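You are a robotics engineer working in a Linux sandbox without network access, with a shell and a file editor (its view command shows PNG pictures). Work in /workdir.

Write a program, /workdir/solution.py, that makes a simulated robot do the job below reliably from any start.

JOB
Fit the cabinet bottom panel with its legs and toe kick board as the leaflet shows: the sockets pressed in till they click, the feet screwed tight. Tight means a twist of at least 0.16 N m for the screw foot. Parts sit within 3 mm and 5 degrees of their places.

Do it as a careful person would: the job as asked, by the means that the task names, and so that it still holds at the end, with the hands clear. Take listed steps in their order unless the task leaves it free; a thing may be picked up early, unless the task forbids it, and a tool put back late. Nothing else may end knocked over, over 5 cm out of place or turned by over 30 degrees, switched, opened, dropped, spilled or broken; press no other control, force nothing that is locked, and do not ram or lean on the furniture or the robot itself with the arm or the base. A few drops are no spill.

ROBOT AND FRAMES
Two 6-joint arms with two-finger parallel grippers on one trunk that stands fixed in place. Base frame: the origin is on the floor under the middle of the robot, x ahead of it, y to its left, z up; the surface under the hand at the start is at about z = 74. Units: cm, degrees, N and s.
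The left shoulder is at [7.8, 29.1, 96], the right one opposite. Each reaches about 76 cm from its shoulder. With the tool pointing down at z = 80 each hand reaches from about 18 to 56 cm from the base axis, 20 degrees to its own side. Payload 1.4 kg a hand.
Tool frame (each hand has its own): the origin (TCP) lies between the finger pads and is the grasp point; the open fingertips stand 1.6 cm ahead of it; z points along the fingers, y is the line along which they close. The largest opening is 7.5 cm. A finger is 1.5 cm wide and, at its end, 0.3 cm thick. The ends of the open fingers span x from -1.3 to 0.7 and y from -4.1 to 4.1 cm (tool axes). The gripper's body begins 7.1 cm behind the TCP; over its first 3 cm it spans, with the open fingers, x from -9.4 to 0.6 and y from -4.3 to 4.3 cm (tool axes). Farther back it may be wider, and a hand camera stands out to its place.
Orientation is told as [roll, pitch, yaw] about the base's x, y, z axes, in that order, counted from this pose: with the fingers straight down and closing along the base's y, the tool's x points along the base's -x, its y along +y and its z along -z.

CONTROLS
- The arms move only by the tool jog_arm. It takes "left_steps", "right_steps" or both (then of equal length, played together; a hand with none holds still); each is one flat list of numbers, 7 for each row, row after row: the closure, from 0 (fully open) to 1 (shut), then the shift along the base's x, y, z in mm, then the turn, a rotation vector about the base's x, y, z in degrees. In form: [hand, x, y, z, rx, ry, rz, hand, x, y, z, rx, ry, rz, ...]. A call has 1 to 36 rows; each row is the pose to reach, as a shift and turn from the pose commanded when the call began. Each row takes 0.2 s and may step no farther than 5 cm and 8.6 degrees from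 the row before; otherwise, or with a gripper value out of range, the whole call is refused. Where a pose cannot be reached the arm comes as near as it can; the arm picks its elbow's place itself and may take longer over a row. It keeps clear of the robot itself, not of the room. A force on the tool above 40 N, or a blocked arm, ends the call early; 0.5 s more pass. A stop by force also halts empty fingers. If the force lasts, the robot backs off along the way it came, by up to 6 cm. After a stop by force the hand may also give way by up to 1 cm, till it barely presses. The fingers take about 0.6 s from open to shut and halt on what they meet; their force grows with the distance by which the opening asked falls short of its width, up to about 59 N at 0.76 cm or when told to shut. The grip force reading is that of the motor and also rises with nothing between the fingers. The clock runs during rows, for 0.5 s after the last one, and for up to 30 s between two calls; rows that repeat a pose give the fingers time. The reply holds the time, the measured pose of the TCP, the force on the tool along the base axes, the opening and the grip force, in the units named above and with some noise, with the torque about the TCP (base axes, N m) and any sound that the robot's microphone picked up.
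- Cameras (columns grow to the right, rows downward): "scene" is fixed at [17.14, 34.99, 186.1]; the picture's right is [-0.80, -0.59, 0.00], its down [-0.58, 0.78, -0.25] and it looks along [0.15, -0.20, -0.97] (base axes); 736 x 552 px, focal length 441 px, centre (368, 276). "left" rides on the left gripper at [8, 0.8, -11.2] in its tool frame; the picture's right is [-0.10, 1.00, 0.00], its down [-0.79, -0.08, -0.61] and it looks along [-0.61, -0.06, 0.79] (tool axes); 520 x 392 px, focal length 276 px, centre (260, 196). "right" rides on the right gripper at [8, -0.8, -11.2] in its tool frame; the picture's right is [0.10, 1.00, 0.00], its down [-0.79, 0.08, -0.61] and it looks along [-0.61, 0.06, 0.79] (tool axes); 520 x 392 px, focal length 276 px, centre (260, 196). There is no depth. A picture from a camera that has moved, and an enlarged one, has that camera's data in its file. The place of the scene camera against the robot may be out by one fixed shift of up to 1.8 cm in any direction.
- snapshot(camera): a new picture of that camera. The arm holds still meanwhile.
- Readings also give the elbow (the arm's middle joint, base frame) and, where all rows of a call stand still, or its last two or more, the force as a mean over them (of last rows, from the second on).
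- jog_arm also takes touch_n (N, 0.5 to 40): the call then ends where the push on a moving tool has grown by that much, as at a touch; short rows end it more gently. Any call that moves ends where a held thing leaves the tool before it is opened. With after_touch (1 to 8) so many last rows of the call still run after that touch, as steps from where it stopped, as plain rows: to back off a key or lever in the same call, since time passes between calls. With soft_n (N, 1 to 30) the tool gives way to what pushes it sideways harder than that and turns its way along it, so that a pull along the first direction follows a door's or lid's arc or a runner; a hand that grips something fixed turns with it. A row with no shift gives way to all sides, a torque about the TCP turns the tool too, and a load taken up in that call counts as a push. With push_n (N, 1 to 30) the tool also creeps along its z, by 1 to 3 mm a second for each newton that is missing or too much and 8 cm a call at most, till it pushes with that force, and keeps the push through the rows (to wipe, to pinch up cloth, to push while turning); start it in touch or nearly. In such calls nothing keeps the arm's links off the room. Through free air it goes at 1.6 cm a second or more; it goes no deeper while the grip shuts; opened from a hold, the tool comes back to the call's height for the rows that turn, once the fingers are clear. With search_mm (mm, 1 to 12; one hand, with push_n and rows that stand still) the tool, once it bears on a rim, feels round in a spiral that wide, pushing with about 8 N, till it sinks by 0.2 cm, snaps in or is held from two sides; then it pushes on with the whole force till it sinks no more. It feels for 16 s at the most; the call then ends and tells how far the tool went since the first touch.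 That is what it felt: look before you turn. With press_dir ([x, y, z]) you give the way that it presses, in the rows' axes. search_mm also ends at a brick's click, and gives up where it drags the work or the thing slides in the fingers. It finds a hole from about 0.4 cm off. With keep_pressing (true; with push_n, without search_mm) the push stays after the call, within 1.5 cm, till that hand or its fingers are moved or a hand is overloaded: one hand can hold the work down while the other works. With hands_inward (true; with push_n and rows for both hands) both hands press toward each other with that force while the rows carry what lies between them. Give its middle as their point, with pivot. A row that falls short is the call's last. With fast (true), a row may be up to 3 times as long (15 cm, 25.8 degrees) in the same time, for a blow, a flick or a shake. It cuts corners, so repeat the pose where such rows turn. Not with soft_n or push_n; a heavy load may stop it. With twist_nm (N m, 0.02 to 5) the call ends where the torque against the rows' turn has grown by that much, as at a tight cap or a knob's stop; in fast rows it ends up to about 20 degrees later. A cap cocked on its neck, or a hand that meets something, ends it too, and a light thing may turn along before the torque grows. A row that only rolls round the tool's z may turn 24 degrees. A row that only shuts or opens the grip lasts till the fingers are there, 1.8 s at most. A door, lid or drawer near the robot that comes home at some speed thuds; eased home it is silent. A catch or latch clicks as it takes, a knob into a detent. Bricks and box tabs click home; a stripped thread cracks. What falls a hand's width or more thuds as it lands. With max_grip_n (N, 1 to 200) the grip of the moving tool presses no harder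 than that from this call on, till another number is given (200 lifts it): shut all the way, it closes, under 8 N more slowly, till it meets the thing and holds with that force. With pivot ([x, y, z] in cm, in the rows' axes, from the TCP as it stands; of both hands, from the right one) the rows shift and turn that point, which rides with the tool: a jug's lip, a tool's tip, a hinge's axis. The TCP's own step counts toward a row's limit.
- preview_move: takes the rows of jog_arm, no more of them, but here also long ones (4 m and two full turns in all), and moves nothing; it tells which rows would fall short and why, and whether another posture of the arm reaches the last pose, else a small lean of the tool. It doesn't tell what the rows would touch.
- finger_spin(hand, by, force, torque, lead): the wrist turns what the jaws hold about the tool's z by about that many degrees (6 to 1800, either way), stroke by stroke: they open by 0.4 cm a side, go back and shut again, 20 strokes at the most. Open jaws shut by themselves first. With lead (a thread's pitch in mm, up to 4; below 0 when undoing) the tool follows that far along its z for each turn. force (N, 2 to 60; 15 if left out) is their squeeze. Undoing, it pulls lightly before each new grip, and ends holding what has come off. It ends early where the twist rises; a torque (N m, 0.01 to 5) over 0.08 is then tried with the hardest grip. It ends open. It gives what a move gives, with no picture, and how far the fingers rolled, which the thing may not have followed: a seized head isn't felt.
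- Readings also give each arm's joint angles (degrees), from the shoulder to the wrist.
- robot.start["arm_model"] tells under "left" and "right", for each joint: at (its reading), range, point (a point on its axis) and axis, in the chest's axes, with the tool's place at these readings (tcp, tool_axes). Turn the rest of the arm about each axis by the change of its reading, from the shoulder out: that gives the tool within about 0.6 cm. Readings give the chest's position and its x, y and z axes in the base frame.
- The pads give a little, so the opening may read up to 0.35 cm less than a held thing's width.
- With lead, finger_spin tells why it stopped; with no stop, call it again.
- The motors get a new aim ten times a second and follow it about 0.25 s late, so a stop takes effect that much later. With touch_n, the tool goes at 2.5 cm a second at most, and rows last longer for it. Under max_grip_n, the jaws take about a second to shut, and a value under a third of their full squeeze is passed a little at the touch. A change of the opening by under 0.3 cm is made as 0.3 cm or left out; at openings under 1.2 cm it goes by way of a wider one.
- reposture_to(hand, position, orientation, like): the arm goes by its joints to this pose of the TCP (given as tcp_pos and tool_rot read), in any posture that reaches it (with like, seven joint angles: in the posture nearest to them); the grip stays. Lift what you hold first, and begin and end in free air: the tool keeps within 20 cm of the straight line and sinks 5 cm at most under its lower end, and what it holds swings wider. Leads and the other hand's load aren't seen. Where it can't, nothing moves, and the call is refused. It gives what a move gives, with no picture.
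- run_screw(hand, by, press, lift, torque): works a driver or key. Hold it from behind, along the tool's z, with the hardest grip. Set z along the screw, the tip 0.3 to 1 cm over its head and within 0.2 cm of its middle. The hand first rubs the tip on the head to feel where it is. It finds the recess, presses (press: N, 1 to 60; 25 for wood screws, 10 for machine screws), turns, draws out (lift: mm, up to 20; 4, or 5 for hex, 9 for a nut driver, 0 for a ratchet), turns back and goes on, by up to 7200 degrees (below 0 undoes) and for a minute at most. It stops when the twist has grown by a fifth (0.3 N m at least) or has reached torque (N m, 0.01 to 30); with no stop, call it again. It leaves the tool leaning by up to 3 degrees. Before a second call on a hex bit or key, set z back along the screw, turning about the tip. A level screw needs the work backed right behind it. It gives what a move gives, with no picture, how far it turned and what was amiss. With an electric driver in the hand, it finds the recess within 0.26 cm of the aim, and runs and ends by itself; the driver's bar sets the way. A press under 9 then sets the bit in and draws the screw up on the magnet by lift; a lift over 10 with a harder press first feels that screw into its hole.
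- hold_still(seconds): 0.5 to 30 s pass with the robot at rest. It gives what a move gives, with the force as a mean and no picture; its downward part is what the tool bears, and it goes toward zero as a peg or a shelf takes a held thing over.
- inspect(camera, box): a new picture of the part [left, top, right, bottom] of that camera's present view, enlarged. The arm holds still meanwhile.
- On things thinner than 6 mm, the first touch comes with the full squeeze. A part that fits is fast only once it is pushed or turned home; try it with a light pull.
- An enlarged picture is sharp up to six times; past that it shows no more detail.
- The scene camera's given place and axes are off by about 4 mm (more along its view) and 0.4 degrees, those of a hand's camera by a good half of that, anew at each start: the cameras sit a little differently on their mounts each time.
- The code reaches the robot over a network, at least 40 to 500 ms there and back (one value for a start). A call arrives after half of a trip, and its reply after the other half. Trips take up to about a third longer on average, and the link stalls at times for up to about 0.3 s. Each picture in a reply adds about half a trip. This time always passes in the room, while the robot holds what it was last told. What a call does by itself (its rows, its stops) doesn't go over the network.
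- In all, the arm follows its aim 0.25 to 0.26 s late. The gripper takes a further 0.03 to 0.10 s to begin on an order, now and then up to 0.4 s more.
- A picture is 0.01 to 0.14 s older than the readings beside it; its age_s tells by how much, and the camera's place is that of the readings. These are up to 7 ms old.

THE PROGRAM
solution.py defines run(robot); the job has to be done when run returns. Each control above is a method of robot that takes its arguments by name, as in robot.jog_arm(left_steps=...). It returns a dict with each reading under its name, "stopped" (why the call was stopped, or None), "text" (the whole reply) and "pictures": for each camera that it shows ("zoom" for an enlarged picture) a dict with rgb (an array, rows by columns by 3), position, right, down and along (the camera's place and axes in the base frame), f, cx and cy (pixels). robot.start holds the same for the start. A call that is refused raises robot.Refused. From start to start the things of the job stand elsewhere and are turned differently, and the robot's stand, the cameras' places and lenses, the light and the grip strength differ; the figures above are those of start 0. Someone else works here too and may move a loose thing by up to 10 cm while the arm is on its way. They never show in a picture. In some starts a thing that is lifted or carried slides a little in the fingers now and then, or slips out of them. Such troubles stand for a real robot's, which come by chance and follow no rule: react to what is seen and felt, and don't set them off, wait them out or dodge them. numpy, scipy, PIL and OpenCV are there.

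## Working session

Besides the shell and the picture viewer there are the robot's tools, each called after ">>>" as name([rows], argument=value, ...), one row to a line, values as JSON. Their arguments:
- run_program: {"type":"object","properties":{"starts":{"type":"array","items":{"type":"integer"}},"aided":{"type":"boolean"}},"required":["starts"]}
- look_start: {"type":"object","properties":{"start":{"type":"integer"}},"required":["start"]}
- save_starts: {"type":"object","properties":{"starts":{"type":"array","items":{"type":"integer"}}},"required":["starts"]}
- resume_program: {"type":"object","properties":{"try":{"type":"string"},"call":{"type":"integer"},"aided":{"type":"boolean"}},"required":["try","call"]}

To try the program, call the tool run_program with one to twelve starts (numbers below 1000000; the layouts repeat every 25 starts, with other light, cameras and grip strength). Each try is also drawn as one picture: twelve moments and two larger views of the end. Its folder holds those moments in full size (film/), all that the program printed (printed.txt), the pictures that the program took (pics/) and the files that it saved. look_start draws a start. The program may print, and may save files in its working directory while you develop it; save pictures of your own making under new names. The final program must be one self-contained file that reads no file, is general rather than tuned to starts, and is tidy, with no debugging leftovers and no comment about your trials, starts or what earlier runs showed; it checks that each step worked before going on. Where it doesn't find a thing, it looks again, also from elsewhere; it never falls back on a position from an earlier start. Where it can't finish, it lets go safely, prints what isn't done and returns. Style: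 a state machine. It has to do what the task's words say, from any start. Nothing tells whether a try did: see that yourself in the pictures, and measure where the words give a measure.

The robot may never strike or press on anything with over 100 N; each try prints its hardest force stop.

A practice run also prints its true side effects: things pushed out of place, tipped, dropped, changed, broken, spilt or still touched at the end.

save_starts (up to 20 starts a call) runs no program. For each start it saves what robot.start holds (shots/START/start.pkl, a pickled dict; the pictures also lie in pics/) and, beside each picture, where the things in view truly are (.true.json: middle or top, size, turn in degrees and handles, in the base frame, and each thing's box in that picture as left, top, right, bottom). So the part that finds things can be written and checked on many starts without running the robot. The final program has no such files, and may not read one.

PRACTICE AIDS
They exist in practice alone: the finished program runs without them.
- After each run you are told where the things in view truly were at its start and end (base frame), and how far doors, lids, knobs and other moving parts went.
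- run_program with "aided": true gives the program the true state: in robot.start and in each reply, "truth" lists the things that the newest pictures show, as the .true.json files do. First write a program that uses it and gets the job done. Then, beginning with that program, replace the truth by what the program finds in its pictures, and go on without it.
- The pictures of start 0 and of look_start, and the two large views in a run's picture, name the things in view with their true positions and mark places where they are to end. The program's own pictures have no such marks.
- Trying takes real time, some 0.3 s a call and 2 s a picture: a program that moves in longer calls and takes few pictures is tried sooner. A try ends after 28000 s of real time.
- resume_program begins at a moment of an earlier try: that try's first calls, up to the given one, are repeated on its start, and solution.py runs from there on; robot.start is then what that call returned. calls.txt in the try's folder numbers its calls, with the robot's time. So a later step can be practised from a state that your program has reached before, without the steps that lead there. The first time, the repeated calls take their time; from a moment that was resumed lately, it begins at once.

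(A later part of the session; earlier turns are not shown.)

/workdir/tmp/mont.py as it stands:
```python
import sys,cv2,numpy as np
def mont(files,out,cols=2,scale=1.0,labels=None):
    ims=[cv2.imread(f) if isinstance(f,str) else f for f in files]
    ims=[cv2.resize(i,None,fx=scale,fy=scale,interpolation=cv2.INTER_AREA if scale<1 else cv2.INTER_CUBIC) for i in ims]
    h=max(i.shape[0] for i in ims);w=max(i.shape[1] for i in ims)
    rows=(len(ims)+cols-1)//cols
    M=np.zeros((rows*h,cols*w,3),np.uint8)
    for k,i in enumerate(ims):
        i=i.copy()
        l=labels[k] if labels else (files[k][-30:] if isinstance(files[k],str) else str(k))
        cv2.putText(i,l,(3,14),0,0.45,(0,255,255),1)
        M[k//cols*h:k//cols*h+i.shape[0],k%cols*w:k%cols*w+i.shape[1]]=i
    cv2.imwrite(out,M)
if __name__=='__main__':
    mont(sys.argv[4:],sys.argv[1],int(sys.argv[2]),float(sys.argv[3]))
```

View /workdir/tmp/m1.png

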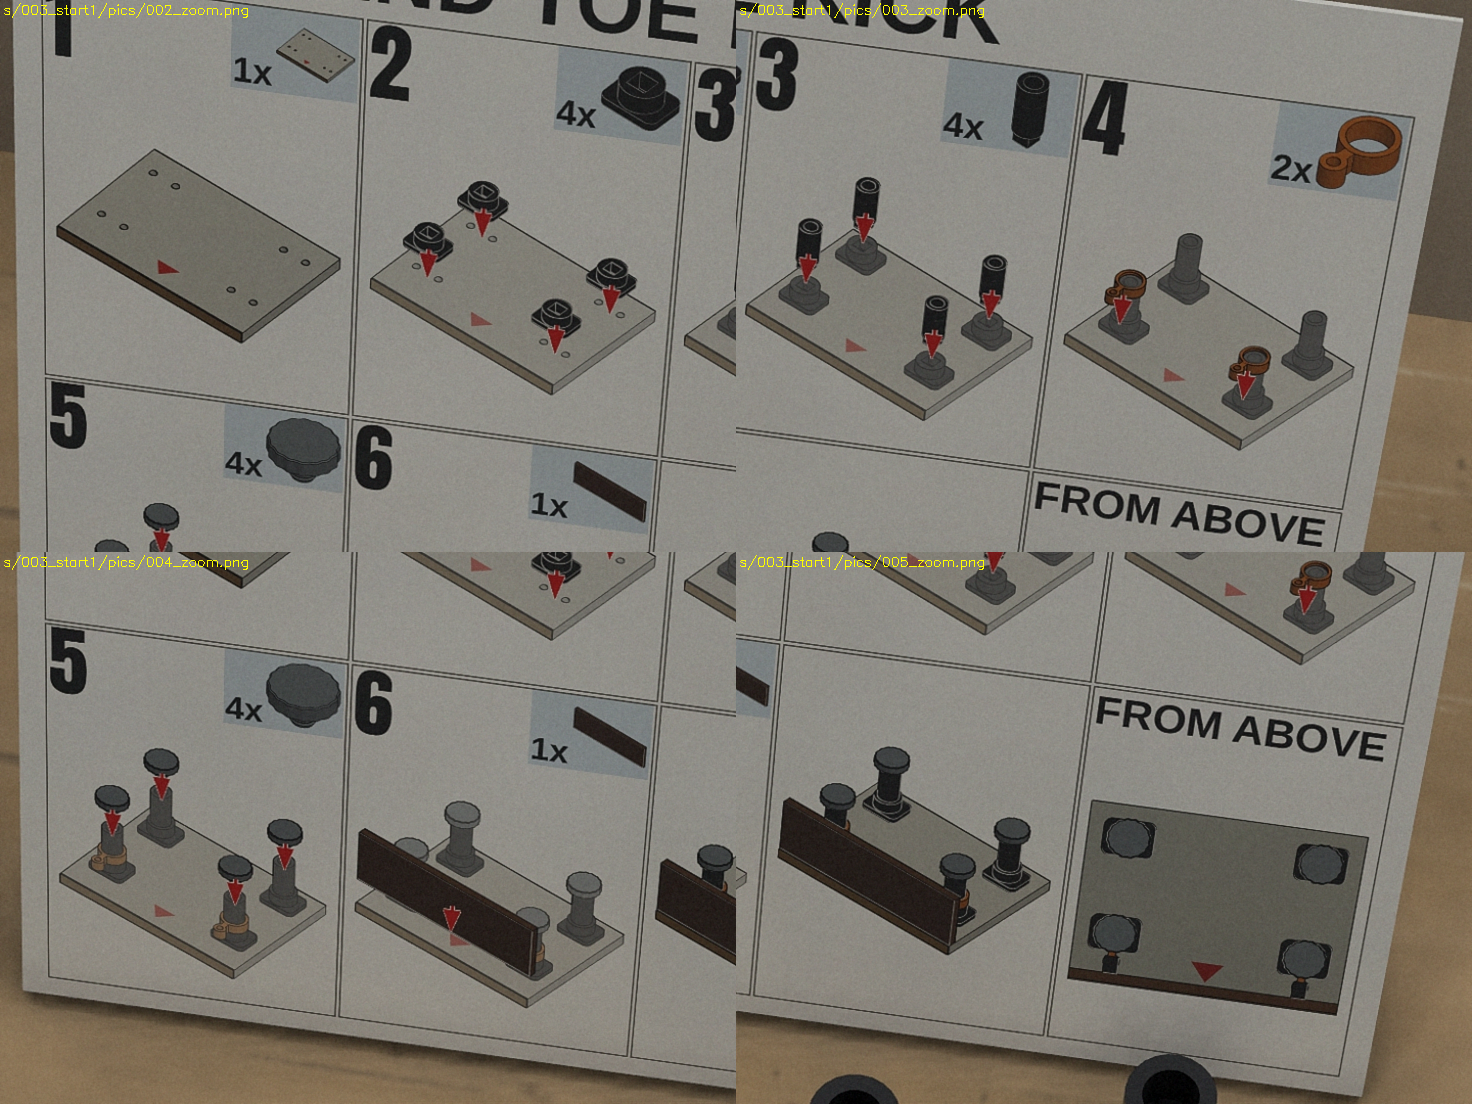

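View /workdir/tmp/m2.png

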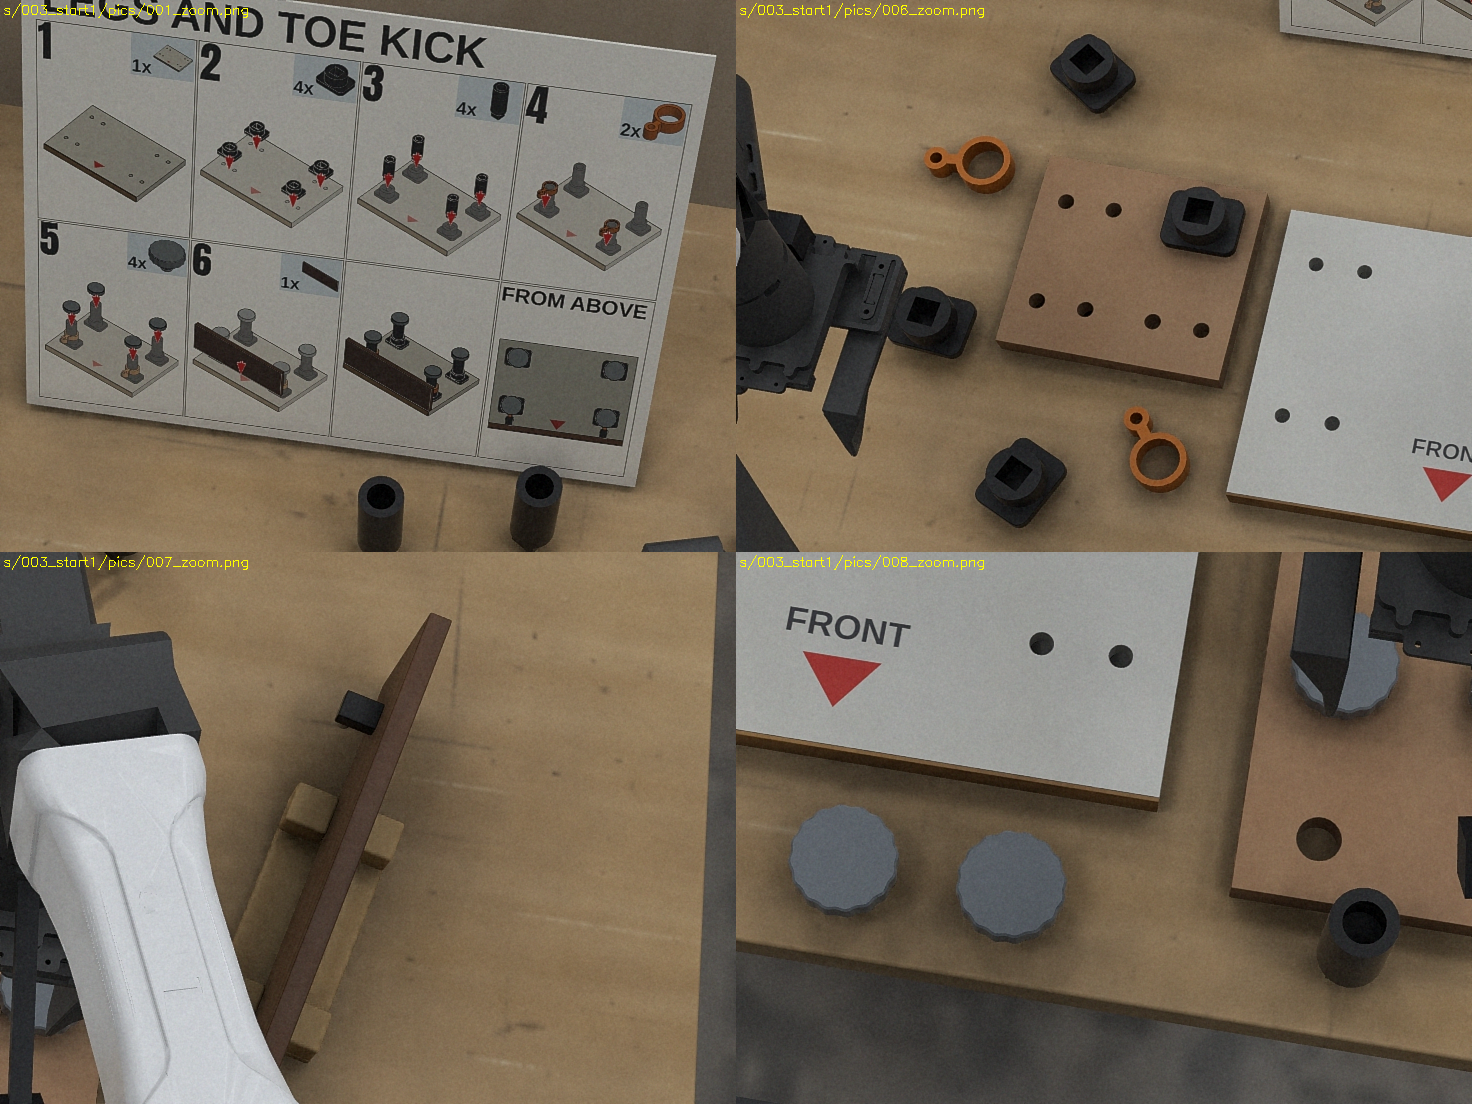

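```bash
cd /workdir; cat > tmp/lst.py <<'E'
import json,glob,pickle
for s in range(20):
    th={}
    for c in ['scene','left','right']:
        for t in json.load(open(f'shots/{s}/pics/000_{c}.true.json'))['things']:
            th[(t['name'],tuple(t['centre']))]=t
    d=pickle.load(open(f'shots/{s}/start.pkl','rb'))
    p=d['pictures']['scene']
    print('== start',s,'cam',p['position'],p['along'],p['f'],'L',d['left_tcp_pos'],'R',d['right_tcp_pos'],d['chest position'], d['pictures']['left']['f'])
    for k in sorted(th):
        t=th[k]
        print('   ',t['name'],t['centre'],t['size'],t['yaw'],t['tilt'],{a:b for a,b in t.items() if a not in('name','centre','size','yaw','tilt','box','foot_top_z')})
E
python3 tmp/lst.py | head -230
```

```text
== start 0 cam [ 17.14  34.99 186.1 ] [ 0.1462 -0.1975 -0.9693] 441.2 L [29.75, 15.19, 102.66] R [26.44, -45.75, 101.55] [0.01, -0.01, 95.99] 275.8
    cabinet bottom panel [39.9, 10.0, 74.9] [30.0, 22.2, 1.8] -90.0 0 {}
    kick clip [25.0, 14.8, 74.8] [4.0, 6.4, 1.6] 0.0 0 {}
    kick clip [29.9, 39.4, 74.8] [4.0, 6.4, 1.6] 22.0 0 {}
    leg socket [39.5, 54.9, 75.8] [5.6, 4.4, 3.6] -149.0 0 {}
    leg socket [50.0, 32.7, 76.6] [5.6, 4.4, 3.6] -90.0 0 {}
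    leg socket [60.1, 50.1, 75.8] [5.6, 4.4, 3.6] -74.0 0 {}
    leg socket [60.9, 40.9, 75.8] [5.6, 4.4, 3.6] 59.0 0 {}
    plinth leg [44.9, -40.9, 77.8] [3.0, 3.0, 7.6] -90.0 0 {}
    plinth leg [49.2, -25.9, 77.8] [3.0, 3.0, 7.6] 164.0 0 {}
    plinth leg [58.3, -17.6, 77.8] [3.0, 3.0, 7.6] -141.0 0 {}
    plinth leg [61.2, -25.3, 75.5] [3.0, 3.0, 7.6] -103.0 90 {}
    screw foot [22.8, -8.8, 75.6] [4.8, 4.8, 3.3] 156.0 52 {}
    screw foot [23.4, -17.0, 75.6] [4.8, 4.8, 3.3] 172.0 0 {}
    screw foot [36.1, -20.2, 75.8] [4.8, 4.8, 3.3] -90.0 0 {}
    screw foot [57.4, 13.9, 75.6] [4.8, 4.8, 3.3] 21.0 0 {}
    toe kick board [41.9, -31.5, 79.4] [30.0, 3.3, 9.6] 2.0 0 {}
== start 1 cam [ -5.62 -10.13 215.37] [ 0.3182  0.0534 -0.9465] 758.3 L [28.14, 43.19, 95.72] R [33.83, -20.18, 95.9] [0.01, -0.01, 96.0] 275.8
    kick clip [36.6, 26.0, 74.8] [4.0, 6.4, 1.6] 129.0 0 {}
    kick clip [56.1, 44.5, 74.8] [4.0, 6.4, 1.6] -174.0 0 {}
    leg holder [45.0, -21.2, 74.9] [15.0, 29.0, 1.8] -90.0 0 {}
    leg socket [32.4, 34.4, 75.8] [5.6, 4.4, 3.6] -25.0 0 {}
    leg socket [43.1, 43.7, 75.8] [5.6, 4.4, 3.6] -96.0 0 {}
    leg socket [53.6, 26.0, 76.6] [5.6, 4.4, 3.6] -91.0 0 {}
    leg socket [64.7, 37.1, 75.8] [5.6, 4.4, 3.6] 55.0 0 {}
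    plinth leg [28.5, -19.3, 77.8] [3.0, 3.0, 7.6] -179.0 0 {}
    plinth leg [64.3, -1.4, 77.8] [3.0, 3.0, 7.6] 92.0 0 {}
    plinth leg [66.7, -11.4, 77.8] [3.0, 3.0, 7.6] -33.0 0 {}
    plinth leg [68.7, -26.5, 77.8] [3.0, 3.0, 7.6] 138.0 0 {}
    screw foot [28.7, -4.3, 75.6] [4.8, 4.8, 3.3] 25.0 0 {}
    screw foot [28.7, 3.1, 75.6] [4.8, 4.8, 3.3] -178.0 0 {}
    screw foot [41.1, -25.2, 75.8] [4.8, 4.8, 3.3] -90.0 0 {}
    screw foot [41.1, -17.2, 75.8] [4.8, 4.8, 3.3] -90.0 0 {}
    toe kick board [48.0, -37.5, 79.4] [30.0, 3.3, 9.6] -15.0 0 {}
== start 2 cam [ 25.92  34.44 179.46] [ 0.2269 -0.3196 -0.92  ] 567.2 L [26.99, 44.86, 95.82] R [35.02, -18.15, 95.87] [0.02, 0.01, 95.99] 275.8
    kick clip [38.0, 40.4, 74.8] [4.0, 6.4, 1.6] 179.0 0 {}
    kick clip [40.4, 53.8, 74.8] [4.0, 6.4, 1.6] -107.0 0 {}
    leg holder [48.9, -17.7, 74.9] [15.0, 29.0, 1.8] -94.0 0 {}
    leg socket [36.7, 31.2, 75.8] [5.6, 4.4, 3.6] 84.0 0 {}
    leg socket [52.3, 39.3, 76.6] [5.6, 4.4, 3.6] -86.0 0 {}
    leg socket [52.8, 30.7, 76.6] [5.6, 4.4, 3.6] -86.0 0 {}
    leg socket [59.3, 50.1, 75.8] [5.6, 4.4, 3.6] -12.0 0 {}
    plinth leg [66.1, 8.5, 77.8] [3.0, 3.0, 7.6] -127.0 0 {}
    plinth leg [67.1, -2.1, 77.8] [3.0, 3.0, 7.6] -43.0 0 {}
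    plinth leg [68.2, -18.0, 77.8] [3.0, 3.0, 7.6] 53.0 0 {}
    plinth leg [70.0, -25.9, 75.5] [3.0, 3.0, 7.6] -95.0 90 {}
    screw foot [33.1, -4.7, 75.6] [4.8, 4.8, 3.3] -110.0 0 {}
    screw foot [33.4, -13.3, 75.7] [4.8, 4.8, 3.3] -114.0 6 {}
    screw foot [37.0, -21.0, 75.8] [4.8, 4.8, 3.3] -94.0 0 {}
    screw foot [44.8, -21.5, 75.8] [4.8, 4.8, 3.3] -94.0 0 {}
    toe kick board [55.5, -30.6, 79.4] [30.0, 3.3, 9.6] 2.0 0 {}
== start 3 cam [ 23.42  -4.92 187.87] [ 0.2044  0.0077 -0.9789] 546.3 L [28.57, 42.8, 98.34] R [36.29, -27.42, 95.87] [-0.01, 0.01, 96.01] 275.8
    kick clip [34.3, 26.5, 74.8] [4.0, 6.4, 1.6] 15.0 0 {}
    kick clip [36.5, 40.2, 74.8] [4.0, 6.4, 1.6] -39.0 0 {}
    leg holder [45.0, -21.2, 74.9] [15.0, 29.0, 1.8] -90.0 0 {}
    leg socket [45.5, 47.9, 75.8] [5.6, 4.4, 3.6] 100.0 0 {}
    leg socket [47.1, 36.1, 76.6] [5.6, 4.4, 3.6] -88.0 0 {}
    leg socket [57.9, 45.3, 75.8] [5.6, 4.4, 3.6] -100.0 0 {}
    leg socket [65.7, 39.0, 75.8] [5.6, 4.4, 3.6] -70.0 0 {}
    plinth leg [27.2, -19.5, 77.8] [3.0, 3.0, 7.6] 73.0 0 {}
    plinth leg [48.1, -32.6, 75.9] [3.0, 3.0, 7.6] 42.0 79 {}
    plinth leg [61.3, -6.7, 77.8] [3.0, 3.0, 7.6] -5.0 0 {}
    plinth leg [62.2, -33.4, 75.5] [3.0, 3.0, 7.6] 38.0 90 {}
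    screw foot [29.5, -5.7, 75.6] [4.8, 4.8, 3.3] -96.0 0 {}
    screw foot [31.1, -33.1, 75.6] [4.8, 4.8, 3.3] -154.0 0 {}
    screw foot [41.1, -25.2, 75.8] [4.8, 4.8, 3.3] -90.0 0 {}
    screw foot [41.1, -17.2, 75.8] [4.8, 4.8, 3.3] -90.0 0 {}
    toe kick board [45.6, -47.2, 78.8] [30.0, 3.3, 9.6] -14.0 0 {}
== start 4 cam [ -6.9   33.74 219.48] [ 0.298  -0.0761 -0.9515] 758.3 L [36.2, 22.98, 95.88] R [32.33, -8.35, 95.85] [-0.01, -0.0, 96.03] 275.8
    cabinet bottom panel [39.9, 20.0, 74.9] [30.0, 22.2, 1.8] -90.0 0 {}
    kick clip [30.3, 53.0, 74.8] [4.0, 6.4, 1.6] -49.0 0 {}
    kick clip [33.1, 44.1, 74.8] [4.0, 6.4, 1.6] -135.0 0 {}
    leg socket [23.8, 37.1, 75.8] [5.6, 4.4, 3.6] -114.0 0 {}
    leg socket [36.6, 65.5, 75.8] [5.6, 4.4, 3.6] -95.0 0 {}
    leg socket [56.8, 28.7, 75.8] [5.6, 4.4, 3.6] -75.0 0 {}
    leg socket [58.8, 63.1, 75.8] [5.6, 4.4, 3.6] -79.0 0 {}
    plinth leg [22.6, 12.5, 77.8] [3.0, 3.0, 7.6] 62.0 0 {}
    plinth leg [55.9, 8.9, 77.8] [3.0, 3.0, 7.6] 35.0 0 {}
    plinth leg [56.6, 2.6, 77.8] [3.0, 3.0, 7.6] -109.0 0 {}
    plinth leg [57.6, 15.2, 77.8] [3.0, 3.0, 7.6] -169.0 0 {}
    screw foot [23.1, -10.6, 75.6] [4.8, 4.8, 3.3] 96.0 0 {}
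    screw foot [29.9, -4.9, 75.8] [4.8, 4.8, 3.3] -89.0 0 {}
    screw foot [37.9, -12.7, 75.8] [4.8, 4.8, 3.3] -89.0 0 {}
    screw foot [58.3, -11.6, 75.6] [4.8, 4.8, 3.3] -7.0 0 {}
    toe kick board [38.7, -24.8, 79.4] [30.0, 3.3, 9.6] 5.0 0 {}
== start 5 cam [ 25.06   2.52 185.28] [ 0.1618 -0.1553 -0.9745] 459.3 L [30.68, 38.07, 95.67] R [26.76, -28.73, 95.89] [0.01, 0.01, 95.99] 275.8
    kick clip [34.9, 12.7, 74.8] [4.0, 6.4, 1.6] -23.0 0 {}
    kick clip [67.7, 19.6, 74.8] [4.0, 6.4, 1.6] 139.0 0 {}
    leg holder [50.0, -36.2, 74.9] [15.0, 29.0, 1.8] -90.0 0 {}
    leg socket [38.9, 24.3, 75.8] [5.6, 4.4, 3.6] 95.0 0 {}
    leg socket [50.2, 12.6, 76.6] [5.6, 4.4, 3.6] -92.0 0 {}
    leg socket [50.6, 21.2, 76.6] [5.6, 4.4, 3.6] -92.0 0 {}
    leg socket [68.2, 0.4, 75.8] [5.6, 4.4, 3.6] 1.0 0 {}
    plinth leg [34.5, -23.5, 77.8] [3.0, 3.0, 7.6] -106.0 0 {}
    plinth leg [52.8, -46.0, 77.8] [3.0, 3.0, 7.6] 118.0 0 {}
    plinth leg [66.1, -24.5, 77.8] [3.0, 3.0, 7.6] 84.0 0 {}
    plinth leg [69.1, -6.7, 77.8] [3.0, 3.0, 7.6] 157.0 0 {}
    screw foot [32.5, -29.4, 75.6] [4.8, 4.8, 3.3] -4.0 0 {}
    screw foot [34.1, -16.9, 75.6] [4.8, 4.8, 3.3] -83.0 0 {}
    screw foot [38.3, -40.2, 75.8] [4.8, 4.8, 3.3] -90.0 0 {}
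    screw foot [71.2, -38.0, 75.6] [4.8, 4.8, 3.3] 87.0 0 {}
    toe kick board [58.0, -53.5, 79.4] [30.0, 3.3, 9.6] 8.0 0 {}
== start 6 cam [ 25.91 -55.55 168.02] [ 0.2677  0.5377 -0.7995] 640.4 L [25.93, 47.15, 95.87] R [26.48, -45.81, 95.66] [-0.0, 0.01, 96.02] 275.8
    kick clip [33.6, 25.1, 74.8] [4.0, 6.4, 1.6] -143.0 0 {}
    kick clip [51.4, 56.6, 74.8] [4.0, 6.4, 1.6] 87.0 0 {}
    leg socket [36.0, 34.7, 75.8] [5.6, 4.4, 3.6] -101.0 0 {}
    leg socket [42.2, 45.5, 75.8] [5.6, 4.4, 3.6] 156.0 0 {}
    leg socket [51.6, 37.5, 76.6] [5.6, 4.4, 3.6] -92.0 0 {}
    leg socket [75.5, 41.2, 75.8] [5.6, 4.4, 3.6] -117.0 0 {}
    plinth leg [53.9, -15.2, 78.0] [3.0, 3.0, 7.6] -90.0 0 {}
    plinth leg [66.0, 11.6, 77.8] [3.0, 3.0, 7.6] -117.0 0 {}
    plinth leg [68.7, 1.8, 77.8] [3.0, 3.0, 7.6] -23.0 0 {}
    plinth leg [70.0, -11.1, 77.8] [3.0, 3.0, 7.6] -80.0 0 {}
    screw foot [32.6, -17.1, 75.6] [4.8, 4.8, 3.3] -27.0 0 {}
    screw foot [38.3, -7.2, 75.8] [4.8, 4.8, 3.3] -90.0 0 {}
    screw foot [46.1, -7.2, 75.8] [4.8, 4.8, 3.3] -90.0 0 {}
    screw foot [64.5, -26.8, 75.6] [4.8, 4.8, 3.3] -73.0 0 {}
    socket holder [55.8, 41.6, 74.9] [16.5, 15.0, 1.8] -92.0 0 {}
    toe kick board [53.5, -39.7, 78.8] [30.0, 3.3, 9.6] -169.0 0 {}
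== start 7 cam [ -4.01 -68.29 192.23] [ 0.3414  0.523  -0.781 ] 699.4 L [31.71, 10.71, 95.87] R [30.22, -14.26, 95.9] [0.01, -0.01, 96.0] 275.8
    cabinet bottom panel [39.9, 10.0, 74.9] [30.0, 22.2, 1.8] -90.0 0 {}
    kick clip [22.5, 41.8, 74.8] [4.0, 6.4, 1.6] -1.0 0 {}
    kick clip [29.6, 33.7, 74.8] [4.0, 6.4, 1.6] -170.0 0 {}
    leg socket [23.7, 19.7, 75.8] [5.6, 4.4, 3.6] -136.0 0 {}
    leg socket [43.0, 55.4, 75.8] [5.6, 4.4, 3.6] 126.0 0 {}
    leg socket [58.4, 35.8, 75.8] [5.6, 4.4, 3.6] -50.0 0 {}
    leg socket [64.0, 44.3, 75.8] [5.6, 4.4, 3.6] -112.0 0 {}
    plinth leg [39.6, -25.3, 75.5] [3.0, 3.0, 7.6] 93.0 90 {}
    plinth leg [57.2, 8.3, 77.8] [3.0, 3.0, 7.6] -27.0 0 {}
    plinth leg [58.1, -4.7, 77.8] [3.0, 3.0, 7.6] -142.0 0 {}
    plinth leg [59.4, -25.0, 75.5] [3.0, 3.0, 7.6] 45.0 90 {}
    screw foot [24.3, -12.9, 75.7] [4.8, 4.8, 3.3] -62.0 6 {}
    screw foot [36.1, -20.2, 75.8] [4.8, 4.8, 3.3] -90.0 0 {}
    screw foot [36.1, -12.2, 75.8] [4.8, 4.8, 3.3] -90.0 0 {}
    screw foot [41.9, -42.4, 75.6] [4.8, 4.8, 3.3] -111.0 0 {}
    toe kick board [38.9, -31.8, 79.4] [30.0, 3.3, 9.6] 0.0 0 {}
== start 8 cam [ 22.26   6.14 182.93] [ 0.2356  0.108  -0.9658] 621.3 L [28.56, 56.79, 95.9] R [31.78, -10.41, 95.9] [-0.01, 0.01, 95.99] 275.8
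    kick clip [32.8, 49.1, 74.8] [4.0, 6.4, 1.6] -72.0 0 {}
    kick clip [35.2, 63.3, 74.8] [4.0, 6.4, 1.6] 81.0 0 {}
    leg holder [41.8, -7.4, 74.9] [15.0, 29.0, 1.8] -90.0 0 {}
    leg socket [47.0, 41.3, 76.6] [5.6, 4.4, 3.6] -88.0 0 {}
    leg socket [54.8, 50.1, 76.6] [5.6, 4.4, 3.6] -88.0 0 {}
    leg socket [55.9, 60.9, 75.8] [5.6, 4.4, 3.6] 175.0 0 {}
    leg socket [62.5, 30.8, 75.8] [5.6, 4.4, 3.6] 136.0 0 {}
    plinth leg [29.3, 22.3, 77.8] [3.0, 3.0, 7.6] 29.0 0 {}
    plinth leg [59.8, -4.6, 77.8] [3.0, 3.0, 7.6] -14.0 0 {}
    plinth leg [63.9, 7.7, 77.8] [3.0, 3.0, 7.6] -163.0 0 {}
    plinth leg [66.2, 0.9, 77.8] [3.0, 3.0, 7.6] -130.0 0 {}
    screw foot [28.7, 4.3, 75.6] [4.8, 4.8, 3.3] -84.0 0 {}
    screw foot [30.1, -3.4, 75.8] [4.8, 4.8, 3.3] -90.0 0 {}
    screw foot [30.2, -11.4, 75.8] [4.8, 4.8, 3.3] -90.0 0 {}
    screw foot [38.0, -11.4, 75.8] [4.8, 4.8, 3.3] -90.0 0 {}
    toe kick board [42.7, -23.4, 79.4] [30.0, 3.3, 9.6] -9.0 0 {}
== start 9 cam [ 12.47  10.97 186.87] [ 0.1916 -0.0332 -0.9809] 587.5 L [27.9, 44.19, 95.7] R [32.42, -22.47, 95.9] [0.0, 0.02, 95.99] 275.8
    kick clip [23.5, 33.6, 74.8] [4.0, 6.4, 1.6] -127.0 0 {}
    kick clip [27.7, 41.8, 74.8] [4.0, 6.4, 1.6] -104.0 0 {}
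    leg holder [40.0, -16.2, 74.9] [15.0, 29.0, 1.8] -90.0 0 {}
    leg socket [22.7, 17.2, 75.8] [5.6, 4.4, 3.6] -133.0 0 {}
    leg socket [30.5, 50.9, 75.8] [5.6, 4.4, 3.6] -176.0 0 {}
    leg socket [49.4, 51.1, 75.8] [5.6, 4.4, 3.6] 75.0 0 {}
    leg socket [51.2, 40.5, 76.6] [5.6, 4.4, 3.6] -94.0 0 {}
    plinth leg [36.0, -42.7, 77.8] [3.0, 3.0, 7.6] -33.0 0 {}
    plinth leg [57.8, -0.4, 77.8] [3.0, 3.0, 7.6] 69.0 0 {}
    plinth leg [59.0, -10.2, 77.8] [3.0, 3.0, 7.6] 22.0 0 {}
    plinth leg [61.7, -17.7, 77.8] [3.0, 3.0, 7.6] -42.0 0 {}
    screw foot [20.5, -17.4, 75.6] [4.8, 4.8, 3.3] 56.0 0 {}
    screw foot [24.5, -4.0, 75.6] [4.8, 4.8, 3.3] 4.0 0 {}
    screw foot [36.1, -20.2, 75.8] [4.8, 4.8, 3.3] -90.0 0 {}
    screw foot [36.1, -12.2, 75.8] [4.8, 4.8, 3.3] -90.0 0 {}
    toe kick board [37.7, -31.4, 79.4] [30.0, 3.3, 9.6] -6.0 0 {}
== start 10 cam [ -1.81 -99.87 225.04] [ 0.2677  0.5465 -0.7935] 758.3 L [28.32, 43.17, 95.78] R [36.72, -21.13, 95.75] [0.01, -0.01, 96.01] 275.8
    board holder [51.7, -31.1, 75.2] [14.0, 6.0, 2.4] 180.0 0 {}
    kick clip [30.0, 36.1, 74.8] [4.0, 6.4, 1.6] 169.0 0 {}
    kick clip [40.2, 54.4, 74.8] [4.0, 6.4, 1.6] 154.0 0 {}
    leg holder [44.0, -15.5, 74.9] [15.0, 29.0, 1.8] -85.0 0 {}
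    leg socket [42.1, 30.4, 75.8] [5.6, 4.4, 3.6] 175.0 0 {}
    leg socket [50.8, 32.5, 76.6] [5.6, 4.4, 3.6] -95.0 0 {}
    leg socket [55.2, 54.1, 75.8] [5.6, 4.4, 3.6] 5.0 0 {}
    leg socket [59.5, 40.4, 76.6] [5.6, 4.4, 3.6] -95.0 0 {}
    plinth leg [41.8, -42.7, 77.8] [3.0, 3.0, 7.6] -9.0 0 {}
    plinth leg [61.0, -1.4, 77.8] [3.0, 3.0, 7.6] 155.0 0 {}
    plinth leg [61.5, 6.4, 77.8] [3.0, 3.0, 7.6] 38.0 0 {}
    plinth leg [69.6, -23.7, 77.8] [3.0, 3.0, 7.6] 1.0 0 {}
    screw foot [39.8, -11.9, 75.8] [4.8, 4.8, 3.3] -85.0 0 {}
    screw foot [40.5, -19.9, 75.8] [4.8, 4.8, 3.3] -85.0 0 {}
    screw foot [62.4, -11.8, 75.6] [4.8, 4.8, 3.3] 85.0 0 {}
    toe kick board [51.7, -30.1, 79.4] [30.0, 3.3, 9.6] 0.0 0 {}
== start 11 cam [  9.09   8.22 181.76] [ 0.2561  0.0193 -0.9665] 560.6 L [22.9, 50.2, 95.83] R [31.87, -9.63, 95.84] [-0.02, 0.0, 96.0] 275.8
    kick clip [30.1, 60.0, 74.8] [4.0, 6.4, 1.6] 67.0 0 {}
    kick clip [43.1, 62.5, 74.8] [4.0, 6.4, 1.6] -85.0 0 {}
    leg holder [40.0, -6.2, 74.9] [15.0, 29.0, 1.8] -90.0 0 {}
    leg socket [30.4, 48.4, 75.8] [5.6, 4.4, 3.6] -106.0 0 {}
    leg socket [31.8, 40.0, 75.8] [5.6, 4.4, 3.6] 18.0 0 {}
    leg socket [40.9, 41.6, 76.6] [5.6, 4.4, 3.6] -87.0 0 {}
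    leg socket [67.1, 40.0, 75.8] [5.6, 4.4, 3.6] 161.0 0 {}
    plinth leg [23.4, 15.3, 77.8] [3.0, 3.0, 7.6] 44.0 0 {}
    plinth leg [32.5, -27.6, 77.8] [3.0, 3.0, 7.6] 160.0 0 {}
    plinth leg [59.3, -7.1, 77.8] [3.0, 3.0, 7.6] 149.0 0 {}
    plinth leg [60.5, 3.6, 77.8] [3.0, 3.0, 7.6] 18.0 0 {}
    screw foot [20.4, -2.0, 75.6] [4.8, 4.8, 3.3] -121.0 0 {}
    screw foot [23.3, -11.6, 75.6] [4.8, 4.8, 3.3] 17.0 0 {}
    screw foot [36.1, -10.2, 75.8] [4.8, 4.8, 3.3] -90.0 0 {}
    screw foot [36.1, -2.2, 75.8] [4.8, 4.8, 3.3] -90.0 0 {}
    toe kick board [44.1, -20.9, 79.4] [30.0, 3.3, 9.6] -2.0 0 {}
== start 12 cam [ -2.96  37.58 214.12] [ 0.3387 -0.1419 -0.9301] 758.3 L [25.64, 47.08, 100.91] R [32.13, -9.2, 95.86] [-0.0, 0.0, 96.01] 275.8
    kick clip [37.2, 59.7, 74.8] [4.0, 6.4, 1.6] -173.0 0 {}
    kick clip [61.6, 29.7, 74.8] [4.0, 6.4, 1.6] 116.0 0 {}
    leg holder [45.0, -6.2, 74.9] [15.0, 29.0, 1.8] -90.0 0 {}
    leg socket [38.8, 42.8, 75.8] [5.6, 4.4, 3.6] 6.0 0 {}
    leg socket [47.0, 51.3, 76.6] [5.6, 4.4, 3.6] -90.0 0 {}
    leg socket [55.0, 42.7, 76.6] [5.6, 4.4, 3.6] -90.0 0 {}
    leg socket [66.0, 58.3, 75.8] [5.6, 4.4, 3.6] 131.0 0 {}
    plinth leg [37.7, -30.7, 77.8] [3.0, 3.0, 7.6] 177.0 0 {}
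    plinth leg [44.5, -15.8, 75.5] [3.0, 3.0, 7.6] 106.0 90 {}
    plinth leg [61.1, 9.4, 77.8] [3.0, 3.0, 7.6] -14.0 0 {}
    plinth leg [62.6, 3.9, 77.8] [3.0, 3.0, 7.6] 18.0 0 {}
    screw foot [28.8, 0.4, 75.6] [4.8, 4.8, 3.3] 20.0 0 {}
    screw foot [33.3, -10.2, 75.8] [4.8, 4.8, 3.3] -90.0 0 {}
    screw foot [41.1, -2.2, 75.8] [4.8, 4.8, 3.3] -90.0 0 {}
    screw foot [64.2, -11.6, 75.6] [4.8, 4.8, 3.3] -62.0 0 {}
    toe kick board [45.0, -20.5, 79.4] [30.0, 3.3, 9.6] 0.0 0 {}
== start 13 cam [ 24.43  55.98 179.82] [ 0.126  -0.3303 -0.9354] 458.5 L [22.02, 50.9, 95.82] R [26.56, -6.62, 100.26] [-0.01, -0.01, 95.99] 275.8
    kick clip [35.4, 61.0, 74.8] [4.0, 6.4, 1.6] 92.0 0 {}
    kick clip [37.0, 50.4, 74.8] [4.0, 6.4, 1.6] 105.0 0 {}
    leg holder [45.0, -1.2, 74.9] [15.0, 29.0, 1.8] -90.0 0 {}
    leg socket [25.8, 62.0, 75.8] [5.6, 4.4, 3.6] 124.0 0 {}
    leg socket [55.0, 56.3, 76.6] [5.6, 4.4, 3.6] -90.0 0 {}
    leg socket [62.5, 41.2, 75.8] [5.6, 4.4, 3.6] -97.0 0 {}
    leg socket [68.2, 56.0, 75.8] [5.6, 4.4, 3.6] 56.0 0 {}
    plinth leg [27.6, 14.2, 77.8] [3.0, 3.0, 7.6] 150.0 0 {}
```

```bash
cd /workdir; python3 tmp/mont.py tmp/m1.png 2 1 shots/{8,9,10,11,12,13}/pics/000_scene.png; python3 tmp/mont.py tmp/m2.png 2 1 shots/{14,15,16,17,18,19}/pics/000_scene.png
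```

```text
(no output)
```

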